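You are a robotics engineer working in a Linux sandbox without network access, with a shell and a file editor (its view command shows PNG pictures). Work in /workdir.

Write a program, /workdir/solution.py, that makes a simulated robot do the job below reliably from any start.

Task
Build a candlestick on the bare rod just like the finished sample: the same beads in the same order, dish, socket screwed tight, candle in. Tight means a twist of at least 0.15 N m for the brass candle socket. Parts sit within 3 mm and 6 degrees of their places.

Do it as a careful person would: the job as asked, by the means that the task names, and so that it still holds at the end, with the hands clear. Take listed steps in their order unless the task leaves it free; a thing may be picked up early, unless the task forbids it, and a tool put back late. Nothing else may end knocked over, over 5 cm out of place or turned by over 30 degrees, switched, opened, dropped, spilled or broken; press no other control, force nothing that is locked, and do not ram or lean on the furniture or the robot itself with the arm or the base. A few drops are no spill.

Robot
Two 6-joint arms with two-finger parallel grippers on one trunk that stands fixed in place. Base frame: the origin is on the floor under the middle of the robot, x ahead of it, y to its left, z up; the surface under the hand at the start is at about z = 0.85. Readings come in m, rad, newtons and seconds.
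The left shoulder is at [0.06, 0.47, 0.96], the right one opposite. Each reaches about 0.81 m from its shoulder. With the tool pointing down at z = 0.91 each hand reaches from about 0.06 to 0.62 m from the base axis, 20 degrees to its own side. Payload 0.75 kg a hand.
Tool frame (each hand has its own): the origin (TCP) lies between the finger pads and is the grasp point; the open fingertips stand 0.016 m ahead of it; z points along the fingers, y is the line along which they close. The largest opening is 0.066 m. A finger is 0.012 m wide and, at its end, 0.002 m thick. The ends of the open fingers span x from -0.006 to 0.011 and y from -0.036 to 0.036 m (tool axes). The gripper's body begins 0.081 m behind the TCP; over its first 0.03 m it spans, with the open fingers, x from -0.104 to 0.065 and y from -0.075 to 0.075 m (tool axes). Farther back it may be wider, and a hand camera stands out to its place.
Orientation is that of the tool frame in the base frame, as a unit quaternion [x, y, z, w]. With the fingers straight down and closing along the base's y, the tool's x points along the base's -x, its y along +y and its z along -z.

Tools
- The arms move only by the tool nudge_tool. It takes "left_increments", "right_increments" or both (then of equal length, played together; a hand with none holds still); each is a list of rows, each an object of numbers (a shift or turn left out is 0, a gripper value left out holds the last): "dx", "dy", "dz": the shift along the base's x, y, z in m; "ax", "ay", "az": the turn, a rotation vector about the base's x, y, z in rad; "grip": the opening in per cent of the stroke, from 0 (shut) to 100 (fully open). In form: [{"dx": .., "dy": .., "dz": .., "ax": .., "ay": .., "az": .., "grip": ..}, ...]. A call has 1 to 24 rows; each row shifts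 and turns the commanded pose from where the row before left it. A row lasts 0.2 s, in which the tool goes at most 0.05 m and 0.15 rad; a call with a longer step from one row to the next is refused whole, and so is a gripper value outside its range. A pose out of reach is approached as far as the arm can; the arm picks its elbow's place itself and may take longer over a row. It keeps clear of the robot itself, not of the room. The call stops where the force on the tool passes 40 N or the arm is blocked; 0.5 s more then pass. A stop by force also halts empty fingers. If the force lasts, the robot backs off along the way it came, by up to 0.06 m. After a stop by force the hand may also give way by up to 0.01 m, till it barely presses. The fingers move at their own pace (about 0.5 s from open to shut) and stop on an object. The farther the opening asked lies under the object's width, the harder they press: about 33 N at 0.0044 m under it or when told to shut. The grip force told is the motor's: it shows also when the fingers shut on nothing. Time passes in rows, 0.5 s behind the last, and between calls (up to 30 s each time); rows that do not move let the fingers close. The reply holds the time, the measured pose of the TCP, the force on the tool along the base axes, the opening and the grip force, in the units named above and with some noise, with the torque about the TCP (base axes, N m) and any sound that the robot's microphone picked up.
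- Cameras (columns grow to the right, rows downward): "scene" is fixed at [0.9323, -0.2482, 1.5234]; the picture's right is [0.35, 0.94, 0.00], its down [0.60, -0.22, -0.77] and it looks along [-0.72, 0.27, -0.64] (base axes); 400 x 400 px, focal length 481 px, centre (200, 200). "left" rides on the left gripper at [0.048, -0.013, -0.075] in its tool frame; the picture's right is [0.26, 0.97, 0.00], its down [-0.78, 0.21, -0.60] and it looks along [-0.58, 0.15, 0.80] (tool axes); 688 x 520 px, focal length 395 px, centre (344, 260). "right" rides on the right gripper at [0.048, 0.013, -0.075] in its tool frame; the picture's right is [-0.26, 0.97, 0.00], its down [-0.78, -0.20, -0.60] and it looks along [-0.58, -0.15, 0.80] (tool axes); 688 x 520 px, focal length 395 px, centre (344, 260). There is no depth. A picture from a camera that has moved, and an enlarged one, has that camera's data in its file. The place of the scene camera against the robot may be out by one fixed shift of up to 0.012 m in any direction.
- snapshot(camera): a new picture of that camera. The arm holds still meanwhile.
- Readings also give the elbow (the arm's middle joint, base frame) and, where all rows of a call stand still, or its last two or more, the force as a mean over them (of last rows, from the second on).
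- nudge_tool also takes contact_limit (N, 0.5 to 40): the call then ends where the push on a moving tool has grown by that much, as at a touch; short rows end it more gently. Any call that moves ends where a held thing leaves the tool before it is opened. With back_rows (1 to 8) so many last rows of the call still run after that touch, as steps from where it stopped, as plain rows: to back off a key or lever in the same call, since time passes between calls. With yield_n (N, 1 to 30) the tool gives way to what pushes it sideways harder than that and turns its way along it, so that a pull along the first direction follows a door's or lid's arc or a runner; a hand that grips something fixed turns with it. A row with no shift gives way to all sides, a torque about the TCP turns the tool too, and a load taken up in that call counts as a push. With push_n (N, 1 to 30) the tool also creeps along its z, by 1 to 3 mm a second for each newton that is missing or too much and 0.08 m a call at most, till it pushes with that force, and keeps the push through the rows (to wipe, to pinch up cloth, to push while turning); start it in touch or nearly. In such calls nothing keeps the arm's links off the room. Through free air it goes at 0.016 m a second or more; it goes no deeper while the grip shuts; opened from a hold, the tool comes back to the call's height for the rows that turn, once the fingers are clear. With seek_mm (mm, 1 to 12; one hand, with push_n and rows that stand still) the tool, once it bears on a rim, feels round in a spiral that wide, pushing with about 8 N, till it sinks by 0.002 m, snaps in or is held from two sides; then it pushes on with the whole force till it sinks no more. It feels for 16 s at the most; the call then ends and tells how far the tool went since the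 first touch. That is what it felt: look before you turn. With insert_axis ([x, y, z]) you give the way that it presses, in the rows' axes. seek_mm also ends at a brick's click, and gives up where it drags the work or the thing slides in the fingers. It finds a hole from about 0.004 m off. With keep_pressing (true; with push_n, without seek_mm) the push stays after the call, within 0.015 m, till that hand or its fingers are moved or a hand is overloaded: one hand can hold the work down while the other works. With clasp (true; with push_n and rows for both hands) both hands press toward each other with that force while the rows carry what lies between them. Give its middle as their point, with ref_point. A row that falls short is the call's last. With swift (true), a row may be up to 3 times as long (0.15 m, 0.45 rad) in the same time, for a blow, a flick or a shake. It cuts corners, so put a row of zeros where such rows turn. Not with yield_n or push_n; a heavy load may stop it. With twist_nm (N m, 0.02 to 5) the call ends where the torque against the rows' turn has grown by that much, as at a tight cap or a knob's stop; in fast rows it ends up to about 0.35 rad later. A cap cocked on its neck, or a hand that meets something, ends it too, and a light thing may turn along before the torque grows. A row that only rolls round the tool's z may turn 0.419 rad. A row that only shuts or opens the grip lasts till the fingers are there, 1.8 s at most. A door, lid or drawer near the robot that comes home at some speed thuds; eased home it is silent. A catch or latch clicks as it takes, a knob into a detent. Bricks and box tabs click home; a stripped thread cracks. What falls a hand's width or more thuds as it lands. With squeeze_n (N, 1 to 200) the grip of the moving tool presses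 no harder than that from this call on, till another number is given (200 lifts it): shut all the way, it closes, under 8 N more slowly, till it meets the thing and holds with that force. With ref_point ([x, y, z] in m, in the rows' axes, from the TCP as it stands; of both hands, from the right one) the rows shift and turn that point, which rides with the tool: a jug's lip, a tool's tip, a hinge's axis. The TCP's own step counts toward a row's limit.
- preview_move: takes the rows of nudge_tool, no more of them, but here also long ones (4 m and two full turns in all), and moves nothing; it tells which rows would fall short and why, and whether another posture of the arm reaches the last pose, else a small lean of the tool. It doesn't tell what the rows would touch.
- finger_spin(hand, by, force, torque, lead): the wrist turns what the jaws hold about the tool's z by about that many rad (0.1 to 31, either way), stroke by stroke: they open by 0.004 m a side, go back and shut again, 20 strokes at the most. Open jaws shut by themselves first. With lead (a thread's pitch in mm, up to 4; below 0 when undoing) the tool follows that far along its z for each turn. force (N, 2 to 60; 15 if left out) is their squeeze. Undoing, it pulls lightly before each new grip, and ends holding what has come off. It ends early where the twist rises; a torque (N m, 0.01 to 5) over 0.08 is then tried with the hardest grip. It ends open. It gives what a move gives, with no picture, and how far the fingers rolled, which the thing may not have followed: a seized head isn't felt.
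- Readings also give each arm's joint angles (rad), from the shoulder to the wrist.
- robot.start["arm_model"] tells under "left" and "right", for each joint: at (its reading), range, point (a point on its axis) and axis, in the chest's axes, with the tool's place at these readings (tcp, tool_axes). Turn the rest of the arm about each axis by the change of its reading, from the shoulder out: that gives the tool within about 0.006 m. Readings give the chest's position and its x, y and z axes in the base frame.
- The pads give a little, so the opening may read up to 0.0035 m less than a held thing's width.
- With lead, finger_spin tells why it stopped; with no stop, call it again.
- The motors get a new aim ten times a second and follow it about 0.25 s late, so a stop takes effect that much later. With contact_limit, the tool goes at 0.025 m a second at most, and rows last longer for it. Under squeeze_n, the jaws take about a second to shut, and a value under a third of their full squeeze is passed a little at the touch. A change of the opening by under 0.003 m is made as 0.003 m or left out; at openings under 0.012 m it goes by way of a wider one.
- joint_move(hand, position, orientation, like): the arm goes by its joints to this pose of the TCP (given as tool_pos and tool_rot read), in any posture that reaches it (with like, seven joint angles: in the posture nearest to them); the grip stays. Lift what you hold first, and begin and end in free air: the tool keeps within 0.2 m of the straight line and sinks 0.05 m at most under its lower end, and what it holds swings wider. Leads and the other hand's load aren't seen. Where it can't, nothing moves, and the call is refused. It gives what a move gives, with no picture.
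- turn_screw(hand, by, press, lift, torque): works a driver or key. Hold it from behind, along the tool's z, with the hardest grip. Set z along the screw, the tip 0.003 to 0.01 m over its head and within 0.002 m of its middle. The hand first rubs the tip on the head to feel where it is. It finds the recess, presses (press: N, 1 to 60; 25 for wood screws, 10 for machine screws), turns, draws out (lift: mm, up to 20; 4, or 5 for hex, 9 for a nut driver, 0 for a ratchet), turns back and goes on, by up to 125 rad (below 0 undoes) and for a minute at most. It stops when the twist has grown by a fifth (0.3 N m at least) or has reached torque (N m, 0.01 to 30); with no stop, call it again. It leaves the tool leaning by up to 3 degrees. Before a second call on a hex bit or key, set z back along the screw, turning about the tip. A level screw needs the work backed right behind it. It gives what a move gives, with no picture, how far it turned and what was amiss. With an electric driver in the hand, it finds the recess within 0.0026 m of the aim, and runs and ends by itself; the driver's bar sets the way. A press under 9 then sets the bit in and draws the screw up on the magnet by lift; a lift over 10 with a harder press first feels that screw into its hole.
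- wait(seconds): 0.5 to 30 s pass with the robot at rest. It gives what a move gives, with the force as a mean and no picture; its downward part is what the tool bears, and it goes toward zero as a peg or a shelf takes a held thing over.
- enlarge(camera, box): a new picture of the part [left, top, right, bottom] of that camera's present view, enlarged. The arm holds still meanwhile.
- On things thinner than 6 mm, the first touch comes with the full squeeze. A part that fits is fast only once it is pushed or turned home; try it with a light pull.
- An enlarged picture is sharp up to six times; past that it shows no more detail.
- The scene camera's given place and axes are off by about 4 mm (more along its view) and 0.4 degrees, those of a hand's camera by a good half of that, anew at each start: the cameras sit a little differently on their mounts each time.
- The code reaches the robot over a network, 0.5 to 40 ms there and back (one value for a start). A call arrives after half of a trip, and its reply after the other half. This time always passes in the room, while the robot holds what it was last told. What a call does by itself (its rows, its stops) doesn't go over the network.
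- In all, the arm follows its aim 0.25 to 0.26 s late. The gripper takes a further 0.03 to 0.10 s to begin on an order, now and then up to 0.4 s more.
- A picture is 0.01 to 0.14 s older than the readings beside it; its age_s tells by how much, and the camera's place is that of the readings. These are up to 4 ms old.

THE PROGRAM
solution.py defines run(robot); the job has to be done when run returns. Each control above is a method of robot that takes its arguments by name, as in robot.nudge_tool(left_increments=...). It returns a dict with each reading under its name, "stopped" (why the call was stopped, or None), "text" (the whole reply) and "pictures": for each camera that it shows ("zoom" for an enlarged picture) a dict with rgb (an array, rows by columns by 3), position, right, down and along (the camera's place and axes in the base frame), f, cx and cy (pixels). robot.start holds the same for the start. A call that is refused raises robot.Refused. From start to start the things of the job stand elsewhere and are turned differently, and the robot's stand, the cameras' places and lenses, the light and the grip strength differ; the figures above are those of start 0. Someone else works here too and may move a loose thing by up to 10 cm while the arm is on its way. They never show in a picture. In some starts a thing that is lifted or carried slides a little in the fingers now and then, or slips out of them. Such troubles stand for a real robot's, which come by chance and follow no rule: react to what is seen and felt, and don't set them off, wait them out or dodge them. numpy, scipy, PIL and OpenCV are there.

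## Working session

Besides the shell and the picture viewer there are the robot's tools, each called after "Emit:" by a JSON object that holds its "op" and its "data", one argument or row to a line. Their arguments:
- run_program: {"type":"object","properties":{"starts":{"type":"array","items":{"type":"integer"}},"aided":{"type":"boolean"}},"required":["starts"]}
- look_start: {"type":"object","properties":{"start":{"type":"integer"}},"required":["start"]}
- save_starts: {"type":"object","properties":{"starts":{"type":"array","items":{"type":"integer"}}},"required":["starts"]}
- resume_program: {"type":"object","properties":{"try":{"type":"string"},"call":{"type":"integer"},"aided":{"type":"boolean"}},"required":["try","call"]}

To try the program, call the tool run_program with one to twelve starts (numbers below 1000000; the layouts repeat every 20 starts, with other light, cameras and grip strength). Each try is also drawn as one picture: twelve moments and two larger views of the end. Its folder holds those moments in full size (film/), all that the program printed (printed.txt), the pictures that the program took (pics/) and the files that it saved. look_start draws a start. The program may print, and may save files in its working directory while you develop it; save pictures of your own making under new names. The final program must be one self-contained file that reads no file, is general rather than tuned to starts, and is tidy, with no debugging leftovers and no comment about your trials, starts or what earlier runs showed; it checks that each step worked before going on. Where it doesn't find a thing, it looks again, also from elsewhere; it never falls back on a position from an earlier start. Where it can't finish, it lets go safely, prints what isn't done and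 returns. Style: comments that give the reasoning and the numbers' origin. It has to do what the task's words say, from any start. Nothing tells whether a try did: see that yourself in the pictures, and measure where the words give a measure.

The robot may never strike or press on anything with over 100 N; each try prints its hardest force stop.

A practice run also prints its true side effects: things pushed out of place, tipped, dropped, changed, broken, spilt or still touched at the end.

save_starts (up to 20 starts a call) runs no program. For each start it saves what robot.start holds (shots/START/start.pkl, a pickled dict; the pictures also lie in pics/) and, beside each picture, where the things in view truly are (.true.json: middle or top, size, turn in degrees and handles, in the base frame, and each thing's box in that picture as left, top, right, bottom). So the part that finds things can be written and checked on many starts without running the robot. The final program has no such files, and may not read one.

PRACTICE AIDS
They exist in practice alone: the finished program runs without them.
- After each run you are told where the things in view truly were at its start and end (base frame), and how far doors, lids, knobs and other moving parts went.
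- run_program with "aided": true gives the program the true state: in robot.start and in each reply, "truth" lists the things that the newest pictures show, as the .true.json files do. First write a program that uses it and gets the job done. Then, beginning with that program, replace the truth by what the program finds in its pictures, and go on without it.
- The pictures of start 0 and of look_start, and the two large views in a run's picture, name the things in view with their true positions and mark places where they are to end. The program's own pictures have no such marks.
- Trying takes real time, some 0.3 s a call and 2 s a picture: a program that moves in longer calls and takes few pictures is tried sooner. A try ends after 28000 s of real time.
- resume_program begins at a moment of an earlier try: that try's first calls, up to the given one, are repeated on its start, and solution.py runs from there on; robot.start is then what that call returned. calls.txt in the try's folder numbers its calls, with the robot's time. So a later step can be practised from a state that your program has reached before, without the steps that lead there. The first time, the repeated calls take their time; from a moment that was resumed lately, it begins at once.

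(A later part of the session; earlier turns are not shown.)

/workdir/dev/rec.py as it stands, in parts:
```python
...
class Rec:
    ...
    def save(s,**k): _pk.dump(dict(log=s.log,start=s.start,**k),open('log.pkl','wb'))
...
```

```bash
cd /workdir && sed -n 480,935p src/p6_job.py; cat src/p7_run.py src/p0_head.py
```

```text
        self.go(arm, moved(pose, up=0.04))
        if place.kind in ("candle", "socket"):  # tall parts have to come down straight
            with contextlib.suppress(Setback):
                self.see_load(arm)
        axis = place.axis * np.sign(place.axis @ arm.R @ arm.load.axis)
        for gap in (0.015, 0.004):
            self.carry(arm, place.centre + gap * UP, axis, leeway=0.002)
        arm.sink(arm.p[2] - self.carrying(arm, place.centre, axis)[0][2] + 0.001)
        x, y, _ = arm.p + arm.R @ arm.load.centre
        self.room.things[place.kind] = Thing(place.kind, (x, y, place.centre[2]), place.axis)
        self.let_go(arm, back=0.05)

    def put_away(self, arm):
        """Sets the load down wherever there is most room for it, from as low as the gripper's body allows."""
        load, grip = arm.load, arm.grip_tilt()
        if load.shape.rolls:
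            lean = 0 if -0.5 < grip < 0.85 else np.pi / 2
        elif grip > 2:          # it can't be turned all the way, but tips upright from 7 degrees past its edge
            lean = np.arctan2(load.shape.radius, load.shape.height / 2) - 0.12
        else:                   # the table rights a flat part that has swung in the fingers
            lean, grip = 0, np.clip(grip, -0.3, 0.8)
            load.axis = tool_axes(0, grip).T @ UP
        for lift in np.arange(0, 0.06, 0.004):
            places = self.free_places(load.kind, lean, lift)
            options = [(*self.at_table(place, arm, grip, load.shape), place) for place in places]
            merit, pose, place = max(options, key=lambda option: option[0], default=(-np.inf, None, None))
            if merit > -np.inf:
                log("put away", load.kind, place.centre * 1e3, "lean %.2f lift %.3f" % (lean, lift), pose[3:], "merit %.2f" % merit)  #DEV
                return self.set_down(arm, place, pose)
        raise Setback("there is no room to put it down")

    def let_go(self, arm, **retreat):
        arm.grip(jaw_width(arm.load.shape))
        arm.load = None
        arm.straight(*place_and_axes(moved(arm.pose(), **retreat)), step=0.01)

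    # --- putting on the rod

    def fit_load(self, arm, view, shift=0.006, lean=0.12, swing=0.0):
        """The held part's pose in a view, if it has swung by about `swing` round the line between the fingertips."""
        if view.camera is arm:      # the fingers hide none of it from their own camera
            view.free[:] = 1
        centre = PINCH + about(1, swing) @ (arm.load.centre - PINCH)
        axis = about(1, swing) @ arm.load.axis
        return fit_part(view, arm.load.kind, arm.p + arm.R @ centre, arm.R @ axis, shift, lean, shift)

    def see_load(self, arm):
        """Measures how the part sits in the fingers; returns the view and the fit."""
        view = arm.look()
        if not holds(arm, arm.load.shape):
            raise Setback("it has slipped out")
        fit = self.fit_load(arm, view)
        if fit.support < 0.7:       # it may have slid or swung farther, but a wide search also suits by chance
            wides = [self.fit_load(arm, view, 0.015, 0.4, swing) for swing in (0, 0.5, -0.5, 1, -1, 1.5, -1.5)]
            wide = max(wides, key=lambda wide: wide.support - 0.15 * (wide is not wides[0]))
            fit = wide if wide.support > fit.support + 0.2 else fit
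        log("   load sup %.2f" % fit.support, (arm.R.T @ (fit.centre - arm.p) - arm.load.centre) * 1e3, "lean %.3f" % angle(arm.R.T @ fit.axis, arm.load.axis))  #DEV
        if fit.support < 0.5:
            raise Setback("it can't be made out in the fingers")
        arm.load.centre, arm.load.axis = arm.R.T @ (fit.centre - arm.p), arm.R.T @ fit.axis
        return view, fit

    def aim(self, arm):
        """Measures the held part against the candlestick's top; returns where that is for this arm, or None.

        Each camera sees both, so its own errors drop out; one supplies the depth that the other lacks.
        """
        room, load = self.room, arm.load
        view, part = self.see_load(arm)
        view.block(arm.p + load.points() @ arm.R.T, 3)
        pairs = [(part, room.fit_top(view, room.top()))]
        top = pairs[0][1].centre if pairs[0][1].support > 0.55 else room.top()
        both = np.vstack([column(*top[:2], 0.03, part.centre[2] + 0.03, FOOT_TOP), arm.p + load.points() @ arm.R.T])
        view = room.hide_arms(room.scene.look_at(both))
        part = self.fit_load(arm, view, 0.002, 0.03)
        view.block(arm.p + load.points() @ arm.R.T, 3)
        pairs.append((part, room.fit_top(view, top)))
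        for a, b in pairs: log("   part sup %.2f seen %.2f" % (a.support, a.seen), "top sup %.2f seen %.2f" % (b.support, b.seen), (b.centre - room.top()) * 1e3, np.sqrt(np.diag(b.doubt))[:3] * 1e3, "d", (a.centre - b.centre) * 1e3)  #DEV
        held = pairs[0][0].centre
        pairs = [(a, b) for a, b in pairs if min(a.support, b.support) > 0.55 and b.seen > 0.25]
        if not any(b.seen > 0.33 for _, b in pairs):
            return None
        # Where it was last seen counts too, as good to 2 mm: the candle hides the socket from the hand.
        top = held - fuse([a.centre - b.centre for a, b in pairs] + [held - room.top()],
                          [(a.doubt + b.doubt)[:3, :3] for a, b in pairs] + [0.002 ** 2 * np.eye(3)])
        log("   top", (top - room.top()) * 1e3)  #DEV
        room.foot.centre[:2] = top[:2]
        return top

    def check_foot(self):
        room = self.room
        foot = room.follow_foot(room.overview(), room.foot, room.level(), room.sample)
        if flat(foot.centre - room.foot.centre) > 0.008:
            raise Lost("the candlestick has been moved")

    def sight(self, arm, over):
        """Aims with the load's middle at `over`, or farther back and aside where hand and load hide the top.

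        From there the top lies well inside the hand's picture, and clear of the widest load.
        """
        for aside in ((0, 0), (-0.04, 0.035), (-0.04, -0.035)):
            here, place = arm.pose(), over + about(2, arm.pose()[3]) @ np.r_[aside, 0]
            if any(aside):
                self.check_foot()
                way = between([here, np.r_[self.carrying(arm, place)[0], here[3:]]], 0.012)
                gaps = clearance(arm, way, cloud_of(arm), self.room.obstacles(without=self.room.foot))
                log("   aside", aside, "gap %.3f reach %.3f" % (gaps.min(), reach_margin(arm, way).min()))  #DEV
                if min(gaps.min(), reach_margin(arm, way).min()) < 0.008:
                    continue
            self.carry(arm, place, leeway=0.003)
            top = self.aim(arm)
            if top is not None:
                return top
        raise Lost("the candlestick isn't where it was")

    def carrying(self, arm, centre, axis=UP):
        """The tool's pose at which its load has this middle and axis."""
        R = turn(np.cross(arm.R @ arm.load.axis, axis)) @ arm.R
        return centre - R @ arm.load.centre, R

    def carry(self, arm, centre, axis=UP, leeway=None):
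        """Brings the load's middle straight to a place; returns how far it stays above."""
        p, R = self.carrying(arm, centre, axis)
        if arm.joints_for(p, R)[1] < 0.004:     # a load that has swung in the fingers can ask for more reach
            raise Setback("the arm is too short for this grip")
        arm.straight(p, R, step=0.004)
        if leeway:
            arm.settle(p, R, leeway, height=leeway)
        if not holds(arm, arm.load.shape):
            raise Setback("it has slipped out")
        return arm.p[2] - p[2]

    def enter(self, arm, touching, depth):
        """Lowers the load from just over the place at which it touches; tells whether it goes in.

        The joints stick and slip by a millimetre or two. A part that comes down beside its
        hole rests there lightly, and drops in as it is slid toward the middle.
        """
        for gap in (0.016, 0.007):
            self.carry(arm, touching + gap * UP)
        p, R = self.carrying(arm, touching)
        arm.line_up(p, R)
        log("   lined up", (arm.p - p) * 1e3)  #DEV
        for step in range(6):
            if step % 2:
                arm.adjust((p - arm.p) * [1, 1, 0], np.zeros(3), upright=0.1, shoulder=False)
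            else:
                arm.sink(np.clip(arm.p[2] - p[2], 0, 0.02) + (0.005 if step == 0 else 0.003))
            log("   enter", step, (arm.p - p) * 1e3)  #DEV
            if arm.p[2] < p[2] - depth:
                return True
        return False

    def lower(self, arm, touching, last):
        """Takes a load that has gone in down to the depth `last`, or till it sticks."""
        for depth in np.linspace(0.005, last, int((last - 0.005) / 0.018) + 2)[1:]:
            lag = self.carry(arm, touching - depth * UP)
            log("   depth %.0f lag %.1f" % (depth * 1e3, lag * 1e3), arm.force)  #DEV
            if lag > 0.008:
                break

    def confirm_on(self, arm, touching, depth):
        """Looks whether the load is that deep: caught on the top, it slides or swings in the fingers instead."""
        fit = self.see_load(arm)[1]
        log("   on sup %.2f" % fit.support, (fit.centre - touching) * 1e3, "lean %.3f" % angle(fit.axis, UP))  #DEV
        if fit.centre[2] > touching[2] - depth or flat(fit.centre - touching) > 0.012 or angle(fit.axis, UP) > 0.3:
            raise Setback("it hasn't gone on")

    def mount(self, arm):
        """Puts the load on the rod, or into the socket, and lets go."""
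        room, shape, kind, grip = self.room, arm.load.shape, arm.load.kind, arm.grip_tilt()
        half, gap = shape.height / 2 * UP, hover_gap(shape, grip) * UP
        merit, pose = self.at_rod(arm, kind, grip)
        if merit == -np.inf or shape.side:
            self.put_away(arm)
            raise Setback("it can't be put on with this grip")
        self.go(arm, pose)
        # If two tries fail, the cameras err: it feels about, first along their line of sight.
        for aside in ((0, 0), (0, 0), (1, 0), (-1, 0), (0, 1), (0, -1)):
            touching = self.sight(arm, room.top() + half + gap) + half + about(2, pose[3]) @ np.r_[aside, 0] * 0.0025
            if self.enter(arm, touching, 0.0025 if kind == "socket" else 0.003):
                break
        else:
            raise Setback("it doesn't go on")
        self.check_foot()       # it would have sunk just as well if the candlestick had been taken from under it
        if kind == "socket":
            self.start_thread(arm, touching)
        else:
            self.lower(arm, touching, self.depth_for(kind, grip) - 0.002)
            self.confirm_on(arm, touching, 0.005)
        if kind == "candle":
            arm.sink(0.004)
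            arm.press(7)
            log("   candle", (arm.p + arm.R @ arm.load.centre - touching) * 1e3, arm.force)  #DEV
            arm.press(0)
        self.let_go(arm, away=0.05)

    # --- screwing

    def swing_range(self, arm, centre, tilt, start=0.0):
        """The swings to which the hand can go round the socket, to either side of the swing `start`."""
        ends, cloud = [], hand_points(jaw_width(SHAPES["socket"]))
        for side in (1, -1):
            swings = start + side * np.arange(0, 2.9, 0.1)
            poses = at_socket(centre, arm.heading(centre) + swings, tilt)
            gaps = clearance(arm, poses, cloud, self.room.obstacles(without=self.room.foot))
            free = (reach_margin(arm, poses) > 0.015) & (gaps > 0.015) & (np.abs(swings) < 1.45)
            ends.append(swings[max(np.cumprod(free).sum() - 1, 0)])
        return ends

    def go_round(self, arm, centre, tilt, swing):
        """Takes the open hand round the socket's axis."""
        turned = wrap(arm.heading(centre) + swing - arm.pose()[3])
        poses = at_socket(centre, arm.pose()[3] + np.linspace(0, turned, int(abs(turned) / 0.14) + 2)[1:], tilt)
        arm.through(poses[:, :3], tool_axes(poses[:, 3], poses[:, 4]))

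    def stroke(self, arm, centre, angles):
        """The joint angles that turn the hand clockwise by these angles about an upright axis.

        They are played as they are. Steering by the readings would fight the thread, and
        tip or lift the candlestick. An upright hand only rolls, so that no other joint jolts it.
        """
        R = about(2, -angles)
        plan = np.unwrap(arm.read_joints(centre + R @ (arm.p - centre), R @ arm.R), axis=0)
        return plan if abs(arm.pose()[4]) > 0.07 else np.outer(angles, np.eye(6)[5])

    def start_thread(self, arm, touching):
        """A first part of a turn, so that the socket is caught before it is let go."""
        centre = arm.p + arm.R @ arm.load.centre
        swing = arm.pose()[3] - arm.heading(centre)
        span = swing - self.swing_range(arm, centre, arm.pose()[4], swing)[1]
        plan = self.stroke(arm, centre, np.arange(0, max(span, 0.1) + 0.05, 0.1))
        arm.press(THREAD_PRESS)
        arm.follow(plan[1:] - plan[0], 0.003, bound=True)
        self.confirm_on(arm, touching, 0.002)
        arm.press(0)
        self.room.socket_level = SOCKET_LOOSE

    def see_socket(self, arm, guess):
        """Measures where the socket is on the rod, in a narrow search and a wide one."""
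        view = arm.look()
        fits = [fit_part(view, "socket", guess, UP, (off, off, off / 2), 0.006, 1.5 * off) for off in (0.003, 0.008)]
        fit = max(fits, key=lambda fit: fit.support)
        log("  socket sup %.2f seen %.2f" % (fit.support, fit.seen), (fit.centre - guess) * 1e3, fit.centre * 1e3)  #DEV
        if fit.support < 0.55:
            raise Lost("the socket isn't where it was")
        self.room.foot.centre[:2] = fit.centre[:2]
        self.room.socket_level = np.clip(fit.centre[2] - SHAPES["socket"].height / 2, SOCKET_HOME, SOCKET_LOOSE)
        return fit.centre

    def turn_socket(self, arm, centre, span, step, gauge, enough=np.inf):
        """One stroke, with a reading after each step, till the twist is `enough`; tells whether it came to bear.

        Fingers that slip round the socket soon roll off it, and would drag it along.
        """
        angles = np.linspace(0, span, 3 * round(span / step) + 1)     # three rows a step
        plan, width = self.stroke(arm, centre, angles), arm.width
        gauge.readings = []
        row = []  #DEV
        for at in range(3, len(plan), 3):
            arm.follow(plan[at - 2:at + 1] - plan[at - 3], step / 100, bound=True)
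            gauge.readings.append((angles[at], arm.twist))
            slipping = arm.width < width - 0.0006       # the reading moves in steps of up to 0.4 mm
            gauge.twist(); row.append((100 * (gauge.twists[-1] if gauge.idle else arm.twist), arm.force[2]))  #DEV
            if slipping or gauge.twist() > enough:
                break
        log("  twist/Fz", " | ".join(" ".join("%.0f" % x for x in c) for c in zip(*row)), "sure %.3f" % gauge.twist(), "slipping" * bool(slipping))  #DEV
        self.st("  end", arm, centre, arm.pose()[4])  #DEV
        return slipping or gauge.twist() > gauge.BEARING

    def tighten(self, arm, centre, tilt, first, last):
        """Turns stroke by stroke till two of them prove the socket tight; returns its place, and the surest twist."""
        room, shape, gauge = self.room, SHAPES["socket"], Gauge()
        self.go_round(arm, centre, tilt, first)
        home = centre = self.see_socket(arm, centre)
        self.turn_socket(arm, centre, first - last, 0.3, gauge)     # open fingers show the joints' own friction
        twists = []             # of the strokes since it began to bear
        for _ in range(int(50 / (first - last)) + 12):              # six turns are 38 rad; the rest is for slip
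            if not twists:
                gauge.idle += gauge.readings
            self.go_round(arm, centre, tilt, first)
            centre = self.see_socket(arm, centre)
            low = room.socket_level < SOCKET_HOME + 0.0018          # the camera's height is good to about 1 mm
            # The calibration's error, 2 mm at most, drags the work one way at each stroke, so the hand aims back.
            centre = centre + np.clip(0.3 * (home - centre), -0.002, 0.002) * [1, 1, 0]
            arm.settle(*place_and_axes(at_socket(centre, arm.heading(centre) + first, tilt)), height=0.0015)
            arm.grip(0, squeeze_n=200)
            if not holds(arm, shape):
                raise Setback("the fingers missed the socket")
            in_hand = arm.R.T @ (centre - arm.p)
            if not (twists and room.steadier):
                arm.press(THREAD_PRESS if room.steadier else LONE_PRESS)
            if twists:          # short, slow strokes with many readings, and all of the fingers' hold for the twist
                bears = self.turn_socket(arm, centre, min(0.5, first - last), 0.04, gauge, gauge.PROOF)
            else:
                enough = gauge.BEARING if low else np.inf
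                bears = self.turn_socket(arm, centre, first - last, 0.3, gauge, enough) and low
            centre = np.r_[(arm.p + arm.R @ in_hand)[:2], centre[2]]
            if arm.push:
                arm.press(0)
            arm.grip(jaw_width(shape))
            twists = twists + [gauge.twist()] if bears else []
            # It is tight 0.5 rad after it begins to bear. Weak fingers slip, and need four to six grips for
            # that; they go on to ten unless they are dragging the candlestick along.
            grips = 7 if flat(centre - home) > 0.01 else 10
            if sum(twist > gauge.PROOF for twist in twists) == 2 or len(twists) >= grips:
                return centre, max(twists)
        raise Setback("the socket doesn't come to bear")

    def steady(self, arm):
        """Has a hand hold the foot down, if it can get at it."""
        room = self.room
        poses = on_foot(room.foot.centre, arm.heading(room.foot.centre) + SWINGS)
        stages = [moved(poses, back=back) for back in (0, 0.03, 0.06)]
        merit, pose = self.best_pose(arm, stages, hand_points(FOOT_JAWS), room.obstacles(without=room.foot), 0.006)
        log("steady", arm.name, "merit %.2f swing %.2f" % (merit, pose[3] - arm.heading(pose)))  #DEV
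        if merit == -np.inf:
            return
        self.go(arm, moved(pose, back=0.06))
        arm.grip(FOOT_JAWS)
        if room.check() > 0.008:
            raise Setback("things have been moved")
        for back in (0.02, 0):
            self.reach_to(arm, moved(pose, back=back, up=0.005), 0.002)
        arm.sink(arm.p[2] - pose[2] + 0.001)
        log("   touch", (arm.p - pose[:3]) * 1e3, arm.force)  #DEV
        arm.press(FOOT_PRESS)
        log("   pressed", (arm.p - pose[:3]) * 1e3, arm.force); self.st("   ", arm, room.seat("socket"), 0)  #DEV
        if np.linalg.norm(arm.p - pose[:3]) > 0.009:    # beside the foot they would sink by 19 mm
            raise Setback("the fingers missed the foot")
        room.steadier = arm

    def screwing_posture(self, arms):
        """The arm and tilt that give the longest stroke, and its ends. An upright hand turns most truly."""
        postures = [(arm, tilt, self.swing_range(arm, self.room.seat("socket"), tilt))
                    for arm in arms for tilt in np.arange(0, 0.8, 0.15)]
        return max(postures, key=lambda posture: np.ptp(posture[2]) - 1.5 * posture[1])

    def screw(self):
        """One hand holds the foot while the other screws the socket home."""
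        room, shape = self.room, SHAPES["socket"]
        arm = self.screwing_posture(self.arms)[0]
        self.steady(arm.other)
        _, tilt, (first, last) = self.screwing_posture([arm])
        log("screw", arm.name, "tilt %.2f" % tilt, "%.1f %.1f" % (first, last))  #DEV
        if first - last < 0.4:
            raise GiveUp("no hand can turn the socket")
        centre, retreat = room.seat("socket"), {"away": 0.04} if tilt > 0.4 else {"back": 0.04}
        self.go(arm, moved(at_socket(centre, arm.heading(centre), tilt), **retreat))
        arm.grip(jaw_width(shape))
        centre = self.see_socket(arm, centre)
        self.reach_to(arm, at_socket(centre, arm.heading(centre), tilt), 0.002)
        centre, twist = self.tighten(arm, centre, tilt, first, last)
        self.see_socket(arm, centre)
        arm.straight(*place_and_axes(moved(arm.pose(), **retreat)), step=0.01)
        if room.steadier:
            log("   steadier", room.steadier.p * 1e3, room.steadier.force)  #DEV
            self.back_off(room.steadier)
        log("SCREWED %.3f level %.1f" % (twist, (room.socket_level - SOCKET_HOME) * 1e3))  #DEV
        if room.socket_level > SOCKET_HOME + 0.0018:
            raise Setback("the socket doesn't go down")
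        # The sure twist lies up to 0.05 N m under the true one, so less than this can't be tight.
        if twist < TIGHT - 0.05:
            raise Setback("the socket doesn't get tight")
        room.socket_level, self.twist = SOCKET_HOME, twist

    # --- the steps, and what to do when one fails

    def holder(self):
        return next((arm for arm in self.arms if arm.load), None)

    def back_off(self, arm):
        """Gets a hand clear from wherever it has been left."""
        if arm is self.room.steadier:           # the other hand is above it, and goes first
            self.park(arm.other)
            self.room.steadier = None
        arm.rest()
        if arm.push:
            arm.press(0)
        at_rod = flat(arm.p - self.room.foot.centre) < 0.035 if self.room.foot else False
        if arm.load and holds(arm, arm.load.shape):
            lowest = np.min((arm.p + arm.load.points() @ arm.R.T)[:, 2])
            lift = (self.room.top()[2] if at_rod else TABLE + 0.02) + 0.015 - lowest
            if lift > 0:
                arm.straight(arm.p + lift * UP, step=0.005)
            return
        arm.load = None
        arm.grip(min(OPEN, arm.width + 0.02) if arm.width > 0.005 else 0.04)
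        if at_rod or arm.p[2] < TABLE + 0.05:
            level = at_rod and (arm.pose()[4] > 0.4 or arm.p[2] < ROD_TOP)
            arm.straight(*place_and_axes(moved(arm.pose(), **{"away" if level else "back": 0.05})), step=0.01)

    def clear_hands(self):
        for arm in sorted(self.arms, key=lambda arm: arm is self.room.steadier):
            for _ in range(3 * (arm not in self.parked)):
                with contextlib.suppress(Setback):
                    self.back_off(arm)
                    break

    def persist(self, step, *arguments, tries=3):
        """Does a step, and begins it anew after a setback."""
        lost = False
        for _ in range(tries):
            try:
                if lost:
                    self.room.foot = self.find_foot(self.room.level(), self.room.sample)
                return step(*arguments)
            except Setback as setback:
                log("SETBACK", step.__name__, arguments[:1], setback, self.robot.n)  #DEV
                print("Setback: %s." % setback)
                reason, lost = str(setback), isinstance(setback, Lost)
                self.clear_hands()
        raise GiveUp(reason)

    def put_on(self, kind):
        """Brings a part to its place from wherever it is, and sees that it sits there."""
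        room = self.room
        room.check()
        if self.holder():
            self.failures += 1
            if self.failures % 3 == 0:          # a new grip may do better
                self.put_away(self.holder())
        if self.holder() or room.knows(kind) or not self.locate(kind, loose=kind in room.things):
            room.built = [other for other in room.built if other != kind]
            self.mount(self.holder() or self.fetch(kind))
            if not self.locate(kind):
                raise Setback("it has fallen off")
        if kind not in room.built:
            room.built.append(kind)
        if kind == "socket":
            self.screw()
        log("DONE", kind, self.robot.n, self.robot.clock)  #DEV

    def build(self):
        self.persist(self.clear_view)
        self.persist(self.survey)
        for arm in self.arms[::-1]:
            self.persist(self.learn_errors, arm)
        self.persist(self.survey)
        log("cups", *[cup.centre[:2] * 1e3 for cup in self.room.cups])  #DEV
        self.to_do = self.persist(self.read_order, self.room.sample) + self.to_do[1:]
        for kind in self.to_do:                 # a part that isn't known can't be kept clear of
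            if not self.room.knows(kind):
                self.persist(self.locate, kind, True)
        while self.to_do:
            self.persist(self.put_on, self.to_do[0], tries=12)
            print("The %s is in place." % name_of(self.to_do.pop(0)))

    def wind_up(self):
        """Puts down what is still held, and takes the hands out of the way."""
        for arm in sorted(self.arms, key=lambda arm: arm.load is None):
            with contextlib.suppress(GiveUp):
                if arm.load:
                    self.persist(self.put_away, arm)
            with contextlib.suppress(GiveUp):
                self.persist(self.park, arm)


def run(robot):
    job = Job(robot)
    try:
        job.build()
    except Exception as reason:         # whatever has gone wrong, the hands have to come clear
        import traceback; log(traceback.format_exc())  #DEV
        print("Stopped: %s. Not done: %s." % (reason, ", ".join(map(name_of, job.to_do))))
        job.clear_hands()
    job.wind_up()
    if job.twist and job.twist >= TIGHT:
        print("The socket is tight: at least %.3f N m." % job.twist)
    elif job.twist:
        print("Not confirmed: the socket is as tight as the fingers can turn it; only %.3f N m are sure." % job.twist)
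"""Builds a candlestick like the sample: beads, dish, socket screwed tight, candle.

1. The fixed camera finds the things on the table, by colour and by their fitted outlines.
2. The arms' readings are off by more than a bead's hole allows. So each hand looks at the
   beads from several postures, and the errors of both arms and all cameras are solved for.
3. A hand camera reads the order of the beads from the sample.
4. Each part is looked at again, picked up, measured in the fingers against the rod's tip,
   lowered on, and then seen to sit in its place.
5. One hand holds the foot down while the other screws the socket on in strokes, till the
   wrist's readings prove the twist.

A step that fails is begun anew from a fresh look, with the part wherever it has got to.
Lengths are in m, angles in rad and forces in N, unless said otherwise.
"""
```

```bash
cd /workdir && ls runs/047_start12319 && cat runs/047_start12319/printed.txt && sed -n 195,275p runs/047_start12319/calls.txt | cut -c1-260; ls runs/047_start12319/pics | grep png | awk -F_ '$1>=200 && $1<=275' | tr '\n' ' '
```

```text
calls.txt
film
film.png
pics
printed.txt
solution.py
The teal bead is in place.
The yellow bead is in place.
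The purple bead is in place.
Setback: stopped in row 6 (left hand): the held thing left the tool; the commanded pose is now the measured one.
Setback: it isn't where it was.
Setback: stopped in row 1 (left hand): the force on the tool passed its limit at 40 N (the readings are from after the stop); the commanded pose is now the measured one.
The pink bead is in place.
The black bead is in place.
The orange bead is in place.
The green bead is in place.
The dish is in place.
The socket is in place.
Setback: it isn't where it was.
The candle is in place.
The socket is tight: at least 0.166 N m.
195 251.6 s nudge_tool
196 253.1 s nudge_tool
197 254.1 s wait
198 255.7 s nudge_tool
199 258.2 s nudge_tool
200 259.3 s wait
201 260.2 s nudge_tool
202 260.2 s snapshot
203 261.4 s wait
204 261.4 s snapshot
205 261.4 s snapshot
206 261.5 s enlarge
207 265.9 s nudge_tool
208 265.9 s snapshot
209 265.9 s enlarge
210 266.0 s enlarge
211 272.6 s nudge_tool
212 276.1 s nudge_tool
213 277.1 s wait
214 277.2 s snapshot
215 278.7 s wait
216 279.7 s nudge_tool
217 279.7 s snapshot
218 281.9 s nudge_tool
219 282.9 s wait
220 282.9 s snapshot
221 283.1 s snapshot
222 284.2 s nudge_tool
223 285.6 s nudge_tool
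224 286.9 s nudge_tool
225 287.9 s nudge_tool
226 289.2 s nudge_tool
227 290.2 s nudge_tool
228 291.0 s nudge_tool
229 292.0 s nudge_tool
230 292.9 s nudge_tool
231 294.5 s nudge_tool
232 295.5 s wait
233 297.1 s nudge_tool
234 302.4 s nudge_tool
235 307.8 s nudge_tool
236 309.5 s nudge_tool
237 311.3 s nudge_tool
238 312.4 s nudge_tool
239 313.6 s nudge_tool
240 314.5 s nudge_tool
241 315.7 s nudge_tool
242 316.5 s nudge_tool
243 317.5 s wait
244 318.4 s nudge_tool
245 320.0 s nudge_tool
246 320.0 s snapshot
247 320.1 s snapshot
248 324.9 s nudge_tool
249 324.9 s snapshot
250 325.0 s enlarge
251 330.5 s nudge_tool
252 332.6 s nudge_tool
253 333.7 s wait
254 333.7 s snapshot
255 333.9 s snapshot
256 334.9 s nudge_tool
257 336.0 s nudge_tool
258 337.4 s nudge_tool
259 338.3 s nudge_tool
260 339.2 s nudge_tool
261 340.2 s nudge_tool
262 341.1 s nudge_tool
263 342.7 s nudge_tool
264 343.7 s wait
265 345.2 s nudge_tool
266 349.8 s nudge_tool
267 351.0 s nudge_tool
268 352.0 s wait
269 352.0 s snapshot
270 352.1 s enlarge
271 353.1 s nudge_tool
272 354.0 s nudge_tool
273 354.9 s nudge_tool
274 356.5 s nudge_tool
275 357.4 s nudge_tool
202_right.png 207_right.png 208_scene.png 212_left.png 213_scene.png 228_scene.png 230_left.png 231_scene.png 232_zoom.png 234_scene.png 235_zoom.png 236_zoom.png 240_left.png 243_scene.png 246_left.png 247_scene.png 274_scene.png 275_scene.png 
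```

```bash
cd /workdir && cat src/p3_arm.py
```

```text
# ----------------------------------------------------------------------------------------
# The arms: geometry, the errors of their readings, and moving against joint friction.
# ----------------------------------------------------------------------------------------

TIP = 0.016                     # the fingertips stand this far ahead of the TCP
OPEN = 0.066
ROW = ("dx", "dy", "dz", "ax", "ay", "az")
JOINTS = [0, 1, 3, 4, 5, 6]     # of the seven readings, the third is a dummy
# The hands' cameras in the tool's frame: the described places, to a tenth of a millimetre.
CAMERA_PLACE = {"left": np.array([0.0477, -0.0125, -0.0749]), "right": np.array([0.0477, 0.0125, -0.0749])}
# Half the width of each joint's dead band (rad), measured by moving it to and fro.
DEAD_BAND = np.array([2.5, 18, 8, 3, 4, 3]) * 0.001
# How far each joint rests below its command (rad per N m of the arm's own weight), and how
# stiffly it presses (N m per rad); both from commands set against readings.
SAG = np.array([0, 3.3, 1.3, 8, 5, 0]) * 0.001
STIFFNESS = np.array([70, 165, 240, 18, 58, 12])


def about(axis, a):
    """Rotation matrices about y (1) or z (2), for an array of angles."""
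    i, j = (axis + 1) % 3, (axis + 2) % 3
    R = np.zeros(np.shape(a) + (3, 3))
    R[..., axis, axis] = 1
    R[..., i, i] = R[..., j, j] = np.cos(a)
    R[..., j, i] = np.sin(a)
    R[..., i, j] = -np.sin(a)
    return R


def tool_axes(yaw, tilt):
    """Fingers down and closing level, then tipped by `tilt` toward the heading `yaw`."""
    return about(2, yaw) @ about(1, np.pi - np.asarray(tilt))


def wrap(a):
    return (a + np.pi) % (2 * np.pi) - np.pi


def picture_axes(picture):
    return Rotation.from_matrix(np.c_[picture["right"], picture["down"], picture["along"]]).as_matrix()


def finger_bodies(width):
    """Each finger as two convex bodies (tool frame): from its tip to its knee, and on to its root.

    The corners are fitted to the fingers' outlines in the hands' pictures.
    """
    bodies = []
    for side in (-1, 1):
        tip = [(x, y, TIP) for x in (-0.001, 0.0093) for y in (0, 0.002)]
        knee = [(x, y, -0.040) for x in (-0.022, 0.027) for y in (0.002, 0.025)]
        root = [(x, y, z) for y in (0.002, 0.028)
                for x, z in ((-0.027, -0.055), (0.036, -0.046), (0.036, -0.060), (-0.02, -0.081), (0.02, -0.081))]
        for body in (tip + knee, knee + root):
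            bodies.append((np.array(body) + [0, width / 2, 0]) * [1, side, 1])
    return bodies


class Arm:
    """One arm. Its joint angles q are: heading, upper arm's lean, elbow, roll, pitch, roll.

    "Read" poses are those that the motors tell; p and R are the true ones, in the frame in
    which the table is level at TABLE.
    """

    # How large the errors tend to be: joint offsets (6, rad), give under weight (4, rad per
    # N m), the camera's turn (3, rad), the shoulder's shift (3, m), the camera's shift (3, m).
    SPREAD = 0.001 * np.array([20, 8, 12, 40, 20, 40, 0.3, 1.5, 2, 5, 4, 4, 2, 3, 3, 2, 2, 2, 2])

    def __init__(self, robot, name):
        self.robot, self.name, self.other = robot, name, None
        start, model = robot.start, robot.start["arm_model"][name]
        chest = np.array(start["chest position"])
        points = np.array(model["point"])[JOINTS] + chest
        tcp = np.array(model["tcp"]) + chest
        self.shoulder = points[1]
        self.links = np.linalg.norm([points[2] - points[1], points[4] - points[2], tcp - points[4]], axis=1)
        q = self.joints_for(tcp, np.array(model["tool_axes"]).T)[0]
        self.signs = np.sign(np.sum(self.jacobian(q)[3:].T * np.array(model["axis"])[JOINTS], axis=1))
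        self.zero = q - self.signs * np.array(model["at"])[JOINTS]
        self.limits = np.sort(self.zero[:, None] + self.signs[:, None] * np.array(model["range"])[JOINTS])

        picture = start["pictures"][name]
        R = Rotation.from_quat(start[name + "_tool_rot"]).as_matrix()
        self.white = white_of(picture["rgb"])
        self.camera_axes = R.T @ picture_axes(picture)
        # The TCP's reading and the camera's place differ by a fixed bias of a millimetre or so.
        self.bias = start[name + "_tool_pos"] - (picture["position"] - R @ CAMERA_PLACE[name])
        self.errors, self.calibrated = np.zeros(len(self.SPREAD)), False
        self.lead = np.zeros(6)         # where each joint's command lies in its dead band
        self.readings = 1
        self.load = None                # the Thing in the fingers, in the tool's frame
        self.push = 0.0                 # the force with which it is to press down
        self.note(start)
        # The commanded pose can't be read. It follows the rows exactly, and where it began
        # is averaged from the places at which the joints come to rest.
        self.command, self.rests = self.pose_for(self.q + self.strain(self.q)), 1
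        self.open_view = self.view_of(picture)

    # --- geometry

    def chain(self, q):
        """Elbow, wrist, TCP, and the frames after the forearm, its roll, and at the tool."""
        q = np.asarray(q)
        heading = about(2, q[..., 0])
        elbow = self.shoulder + self.links[0] * (heading @ about(1, q[..., 1]))[..., 2]
        forearm = heading @ about(1, q[..., 1] + q[..., 2])
        wrist = elbow + self.links[1] * forearm[..., 2]
        rolled = forearm @ about(2, q[..., 3])
        R = rolled @ about(1, q[..., 4]) @ about(2, q[..., 5])
        return elbow, wrist, wrist + self.links[2] * R[..., 2], forearm, rolled, R

    def pose_for(self, q):
        chain = self.chain(q)
        return chain[2], chain[5]

    def jacobian(self, q):
        elbow, wrist, p, forearm, rolled, R = self.chain(q)
        axes = np.array([UP, forearm[:, 1], forearm[:, 1], forearm[:, 2], rolled[:, 1], R[:, 2]])
        return np.vstack([np.cross(axes, p - [self.shoulder, self.shoulder, elbow, wrist, wrist, wrist]).T, axes.T])

    def joints_for(self, p, R):
        """Joint angles (elbow up) for a pose, and the length by which the arm could still stretch."""
        a, b, c = self.links
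        d = p - c * R[..., 2] - self.shoulder
        far = np.linalg.norm(d, axis=-1)
        heading = np.arctan2(d[..., 1], d[..., 0])
        bend = np.arccos(np.clip((far ** 2 - a * a - b * b) / (2 * a * b), -1, 1))
        lean = np.arccos(d[..., 2] / far) - np.arctan2(b * np.sin(bend), a + b * np.cos(bend))
        W = np.swapaxes(about(2, heading) @ about(1, lean + bend), -1, -2) @ R
        return np.stack([heading, lean, bend, np.arctan2(W[..., 1, 2], W[..., 0, 2]),
                         np.arccos(np.clip(W[..., 2, 2], -1, 1)),
                         np.arctan2(W[..., 2, 1], -W[..., 2, 0])], axis=-1), a + b - far

    def weight(self, q):
        """The torque of the arm's own weight about each joint."""
        elbow, wrist, _, forearm, rolled, R = self.chain(q)
        # The links as point masses (kg), as usual for an arm of this size.
        upper = (0.8, 0.3 * self.shoulder + 0.7 * elbow)
        lower = (0.7, (elbow + wrist) / 2)
        hand = (0.9, wrist + 0.08 * R[..., 2] - 0.015 * R[..., 0])
        torques = [sum(np.sum(np.cross(at - pivot, -9.81 * mass * UP) * axis, -1) for mass, at in masses)
                   for pivot, axis, masses in ((self.shoulder, forearm[..., 1], (upper, lower, hand)),
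                                               (elbow, forearm[..., 1], (lower, hand)),
                                               (wrist, forearm[..., 2], (hand,)),
                                               (wrist, rolled[..., 1], (hand,)))]
        return np.stack([0 * torques[0], *torques, 0 * torques[0]], -1)

    def joint_errors(self, q, errors):
        """True minus read joint angles: a fixed offset, and a give in step with the weight's torque."""
        return errors[:6] + self.weight(q) * np.r_[0, errors[6:10], 0]

    def strain(self, q):
        """How far the commands have to lie off these joint angles to bear the arm and to push."""
        return -SAG * self.weight(q) - self.push * self.jacobian(q)[2] / STIFFNESS

    def true_pose(self, p, R, errors=None):
        """Where the tool truly is when it is read at p, R."""
        errors = self.errors if errors is None else errors
        q = self.joints_for(p, R)[0]
        (p0, R0), (p1, R1) = self.pose_for(q), self.pose_for(q + self.joint_errors(q, errors))
        return p + p1 - p0 + errors[13:16], R1 @ np.swapaxes(R0, -1, -2) @ R

    def read_joints(self, p, R):
        """The joint readings at which the tool is truly at p, R."""
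        true = self.joints_for(p - self.errors[13:16], R)[0]
        return true - self.joint_errors(true - self.joint_errors(true, self.errors), self.errors)

    def camera_pose(self, p, R, errors=None):
        """The camera's true place and axes when the tool is read at p, R."""
        errors = self.errors if errors is None else errors
        p, R = self.true_pose(p, R, errors)
        return p + R @ (CAMERA_PLACE[self.name] + errors[16:]), R @ turn(errors[10:13]) @ self.camera_axes

    # --- readings and pictures

    def note(self, reply):
        n = self.name
        self.q = self.zero + self.signs * np.array(reply[n + "_joint angles"])[JOINTS]
        self.width = reply[n + "_gripper_width"]
        self.force = np.array(reply.get(n + "_mean force", reply[n + "_ft_force"]))  #DEV
        self.twist = reply[n + "_wrist_torque"][2]      # what resists a clockwise turn
        # The joints tell the tool's orientation with less noise than its own reading has,
        # once their zeros have been averaged from many readings.
        p = reply[n + "_tool_pos"] - self.bias
        self.readings += 1
        drift = wrap(self.joints_for(p, Rotation.from_quat(reply[n + "_tool_rot"]).as_matrix())[0] - self.q)
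        self.zero += drift / min(self.readings, 30)
        self.set_read(p, self.pose_for(self.q + drift / min(self.readings, 30))[1])
        return reply

    def set_read(self, p, R):
        self.read = p, R
        self.p, self.R = self.true_pose(p, R)

    def pose(self):
        """The tool's present place, yaw and tilt."""
        yaw = self.facing(self.p, np.arctan2(-self.R[0, 1], self.R[1, 1]))
        return np.r_[self.p, yaw, np.arctan2(self.R[:2, 2] @ [np.cos(yaw), np.sin(yaw)], -self.R[2, 2])]

    def heading(self, places):
        """The direction in which these places lie from the shoulder."""
        return np.arctan2(places[..., 1] - self.shoulder[1], places[..., 0] - self.shoulder[0])

    def facing(self, place, yaw):
        """The same yaw, counted so that the wrist is turned by under half a turn."""
        return self.heading(place) + wrap(yaw - self.heading(place))

    def grip_tilt(self):
        """The tilt at which the load is upright."""
        return np.arctan2(-self.load.axis[0], -self.load.axis[2])

    def view_of(self, picture):
        R = picture_axes(picture) @ self.camera_axes.T
        self.set_read(picture["position"] - R @ CAMERA_PLACE[self.name], R)
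        view = View(picture, self, self.read)
        for body in finger_bodies(self.width):
            view.block(self.p + body @ self.R.T, view.f * 0.009)
        view.keep()
        return view

    def look(self):
        """A picture, once the arm has come to rest: pictures are a little older than readings."""
        self.rest()
        return self.view_of(self.robot.snapshot(camera=self.name)["pictures"][self.name])

    def would_see(self, poses, points):
        """From each pose, which points the camera would see past the open fingers, and how far off."""
        R = tool_axes(poses[:, 3], poses[:, 4])
        local = (points - poses[:, None, :3]) @ R - CAMERA_PLACE[self.name]
        local = local @ self.camera_axes
        pixels = self.open_view.centre + self.open_view.f * local[..., :2] / np.maximum(local[..., 2:], 0.001)
        # 25 px from the fingers and the picture's edge leave room for a part and for errors.
        free = cv2.erode(self.open_view.kept, np.ones((51, 51)), borderValue=0)
        return pick(free, np.clip(pixels, -9, 9000)) > 0.5, np.linalg.norm(local, axis=2)

    def bodies(self):
        """The arm as convex bodies, for what it hides from the other cameras."""
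        boxes = [grid((-0.036, 0.036), (-0.075, 0.075), (-0.081, -0.12)),
                 grid((-0.104, 0.065), (-0.03, 0.03), (-0.07, -0.15))]
        elbow, wrist = self.chain(self.q)[:2]
        cube = grid(*[(-0.035, 0.035)] * 3)
        joints = self.shoulder, elbow, wrist, (wrist + self.p) / 2
        links = [np.vstack([a + cube, b + cube]) for a, b in zip(joints, joints[1:])]
        return [self.p + body @ self.R.T for body in finger_bodies(self.width) + boxes] + links

    # --- moving

    def send(self, rows, **options):
        try:
            reply = self.note(self.robot.nudge_tool(**{self.name + "_increments": rows}, **options))
        except self.robot.Refused as refusal:
            raise Setback(str(refusal))
        if reply["stopped"]:            # the robot then takes both measured poses as its commands
            for arm in (self, self.other):
                arm.note(reply)
                arm.command, arm.rests, arm.push, arm.lead = arm.read, 2, 0.0, np.zeros(6)
            raise Setback(reply["stopped"])
        if "out of reach" in reply["text"]:     # that row was the last, and the command lies where the arm got to
            self.command, self.rests, self.lead = self.pose_for(self.q + self.strain(self.q)), 1, np.zeros(6)
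            raise Setback("the arm has fallen short")
        for row in rows:
            step = np.array([row.get(key, 0) for key in ROW])
            self.command = self.command[0] + step[:3], turn(step[3:]) @ self.command[1]

    def steer(self, changes):
        """Takes the joints' commands through these changes from where they are, a row or more each."""
        # With the wrist nearly straight, the command's two rolls may be far from the arm's.
        start = self.joints_for(*(self.command if self.q[4] > 0.2 else self.read))[0]
        p, R = self.pose_for(start + np.vstack([np.zeros(6), changes]))
        rows = []
        for shift, twist in zip(np.diff(p, axis=0), rotvec(R[1:] @ np.swapaxes(R[:-1], 1, 2))):
            n = int(max(np.linalg.norm(shift) / 0.048, np.linalg.norm(twist) / 0.145)) + 1
            rows += [dict(zip(ROW, (np.r_[shift, twist] / n).tolist()))] * n
        for i in range(0, len(rows), 24):
            self.send(rows[i:i + 24])

    def press(self, force):
        """Changes the force with which the tool presses on what it rests on.

        The shoulder does the pushing, once its command has crossed its dead band.
        """
        before, self.push = self.strain(self.q) + self.lead, force
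        self.lead[1] = DEAD_BAND[1]
        self.steer(np.arange(1, 5)[:, None] / 4 * (self.strain(self.q) + self.lead - before))

    def rest(self, seconds=0.5):
        self.note(self.robot.wait(seconds=seconds))

    def grip(self, width, **options):
        self.send([{"grip": float(np.clip(100 * width / OPEN, 0, 100))}], **options)

    def follow(self, changes, least, bound=False):
        """Takes the joints through these changes from their present angles, one row each.

        A joint stays put till its command has crossed its dead band, so the command leads
        by that much, wherever the joint is to go farther than `least`. A `bound` hand goes
        as the thing in its fingers lets it, so its readings tell nothing of the bands.
        """
        start = self.q.copy()
        lead, turning_point, commands = self.lead.copy(), np.zeros(6), [self.lead.copy()]
        for change, ahead in zip(changes, np.vstack([changes[1:], changes[-1:]])):
            way = np.sign(ahead - turning_point) * (np.abs(ahead - turning_point) > least)
            lead = np.where(way != 0, way * DEAD_BAND, lead)
            turning_point = np.where(way != 0, ahead, turning_point)
            commands.append(change + lead)
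        strains = [self.strain(start + change) - self.strain(start) for change in changes]
        self.steer(np.array(commands[1:]) - commands[0] + strains)
        if bound:
            self.lead = lead
            return
        # A joint that slid has its command at the band's edge; one that didn't is short of it.
        gone = self.q - start
        slid = (np.abs(changes).max(axis=0) > 0.03) | (gone * lead > 0.002 * DEAD_BAND)
        short = np.clip(commands[-1] - gone, -0.9 * DEAD_BAND, 0.9 * DEAD_BAND)
        self.lead = np.where(slid, np.sign(lead) * DEAD_BAND, short)
        if slid[1] and slid[2] and np.abs(changes[-1, :5]).max() > 0.1:
            self.rests += 1
            (p, R), count = self.command, min(self.rests, 15)
            p1, R1 = self.pose_for(self.joints_for(*self.read)[0] + self.lead + self.strain(self.q))
            self.command = p + (p1 - p) / count, turn(rotvec(R1 @ R.T) / count) @ R

    def through(self, p, R):
        """Takes the tool through these true poses; a joint isn't troubled for under 0.0015 rad."""
        q = np.unwrap(np.vstack([self.joints_for(*self.read)[0], self.read_joints(p, R)]), axis=0)
        changes = q[1:] - q[0]
        self.follow(changes * (np.abs(changes).max(axis=0) > 0.0015), 0.0015)

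    def straight(self, p, R=None, step=0.02):
        """Moves the tool on a straight line, in rows of about `step`."""
        twist = np.zeros(3) if R is None else rotvec(R @ self.R.T)
        n = int(max(np.linalg.norm(p - self.p) / step, np.linalg.norm(twist) / (5 * step))) + 1
        s = np.arange(1, n + 1)[:, None] / n
        self.through(self.p + s * (p - self.p), turn(s * twist) @ self.R)

    def adjust(self, shift, twist, upright, shoulder=True):
        """A small move, by those joints that make it most surely.

        Taking up a dead band jolts the tool by about a fifth of the band, and a joint's travel
        is good to a sixth, so it can be better to leave a joint alone. `upright` weighs an
        error in height against one to the side; 0.02 rad weigh as much as 1 mm.
        """
        weights = np.array([1, 1, upright, 0.05, 0.05, 0.02])
        J, wanted = self.jacobian(self.q) * weights[:, None], np.r_[shift, twist] * weights
        options_by_cost = []
        for free in itertools.product((0, 1), {0, shoulder}, *[(0, 1)] * 4):
            K = J * free
            change = np.linalg.solve(K.T @ K + np.diag(np.sum(J ** 2, axis=0)) / 400, K.T @ wanted)
            doubt = free * (np.abs(np.sign(change) * DEAD_BAND - self.lead) / 10 + np.abs(change) / 6 + 0.0003)
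            options_by_cost.append((np.sum((J @ change - wanted) ** 2) + np.sum((J * doubt) ** 2), change))
        change = min(options_by_cost, key=lambda option: option[0])[1]
        self.glide(change, np.linalg.norm(shift))

    def glide(self, change, length):
        """Changes the joint angles evenly, at 15 mm a second."""
        n = int(length / 0.003) + 2
        self.follow(np.arange(1, n + 1)[:, None] / n * change, 0.0002)

    def sink(self, distance):
        """Lowers the tool by the shoulder alone. At the rod's height that is nearly straight down."""
        self.glide(-distance / self.jacobian(self.q)[2, 1] * np.eye(6)[1], abs(distance))

    def line_up(self, p, R, leeway=0.0008, tries=6):
        """Brings the tool to where the shoulder alone will take it down through p."""
        for _ in range(tries):
            arc = self.jacobian(self.q)[:3, 1]
            shift = p - self.p - (p - self.p)[2] * arc / arc[2]
            if flat(shift) < leeway:
                break
            self.adjust(shift, rotvec(R @ self.R.T), upright=0.25, shoulder=False)

    def settle(self, p, R, leeway=0.001, height=0.002, level=0.015, tries=5):
        """Corrects what a move has left over, till the tool is this near its aim."""
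        for _ in range(tries):
            shift, twist = p - self.p, rotvec(R @ self.R.T)
            if flat(shift) < leeway and abs(shift[2]) < height and flat(twist) < level:
                break
            self.adjust(shift, twist, upright=leeway / height)


def box_around(picture, t, R, points):
    """The box of a camera's view, in its own proportions, that holds these points."""
    size = np.array(picture["rgb"].shape[1::-1], float)
    local = (np.reshape(points, (-1, 3)) - t) @ R
    u = [picture["cx"], picture["cy"]] + picture["f"] * local[:, :2] / np.maximum(local[:, 2:], 0.01)
    half = size / 2 * np.clip((np.ptp(u, axis=0) / size).max(), 1 / 6, 1)      # sharp up to six times
    middle = np.clip((u.min(0) + u.max(0)) / 2, half, size - half)
    return np.r_[middle - half, middle + half].round(1).tolist()
```

```bash
cd /workdir && python3 - <<'P'
from PIL import Image
import glob
names=['228_scene','230_left','231_scene','232_zoom','240_left','243_scene','246_left','247_scene','274_scene','275_scene']
import os
d='runs/047_start12319/pics/'
fs=sorted(glob.glob(d+'*.png'))
print([os.path.basename(f) for f in fs if 225<=int(os.path.basename(f)[:3])<=320])
W=Image.new('RGB',(1600,1200))
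for i,n in enumerate(names):
    im=Image.open(d+n+'.png').convert('RGB'); im.thumbnail((400,400)); W.paste(im,((i%4)*400,(i//4)*400))
W.save('/tmp/m.png')
P
ls runs/047_start12319/pics | head -20; cat runs/047_start12319/pics/246_left.json; grep -c . runs/047_start12319/calls.txt
```

```text
['228_scene.png', '230_left.png', '231_scene.png', '232_zoom.png', '234_scene.png', '235_zoom.png', '236_zoom.png', '240_left.png', '243_scene.png', '246_left.png', '247_scene.png', '274_scene.png', '275_scene.png', '277_scene.png', '278_zoom.png', '282_right.png', '283_scene.png', '298_right.png', '299_zoom.png', '306_scene.png', '313_right.png', '317_right.png', '318_scene.png']
000_left.json
000_left.png
000_right.json
000_right.png
000_scene.json
000_scene.png
004_scene.json
004_scene.png
005_zoom.json
005_zoom.png
006_scene.json
006_scene.png
007_zoom.json
007_zoom.png
008_scene.json
008_scene.png
009_zoom.json
009_zoom.png
010_zoom.json
010_zoom.png
{"position": [0.2534, 0.2347, 1.0055], "right": [0.3151, -0.9258, 0.2086], "down": [-0.9467, -0.3223, -0.0001], "along": [0.0673, -0.1974, -0.978], "f": 394.6, "cx": 344.0, "cy": 260.0, "age_s": 0.041}918
```

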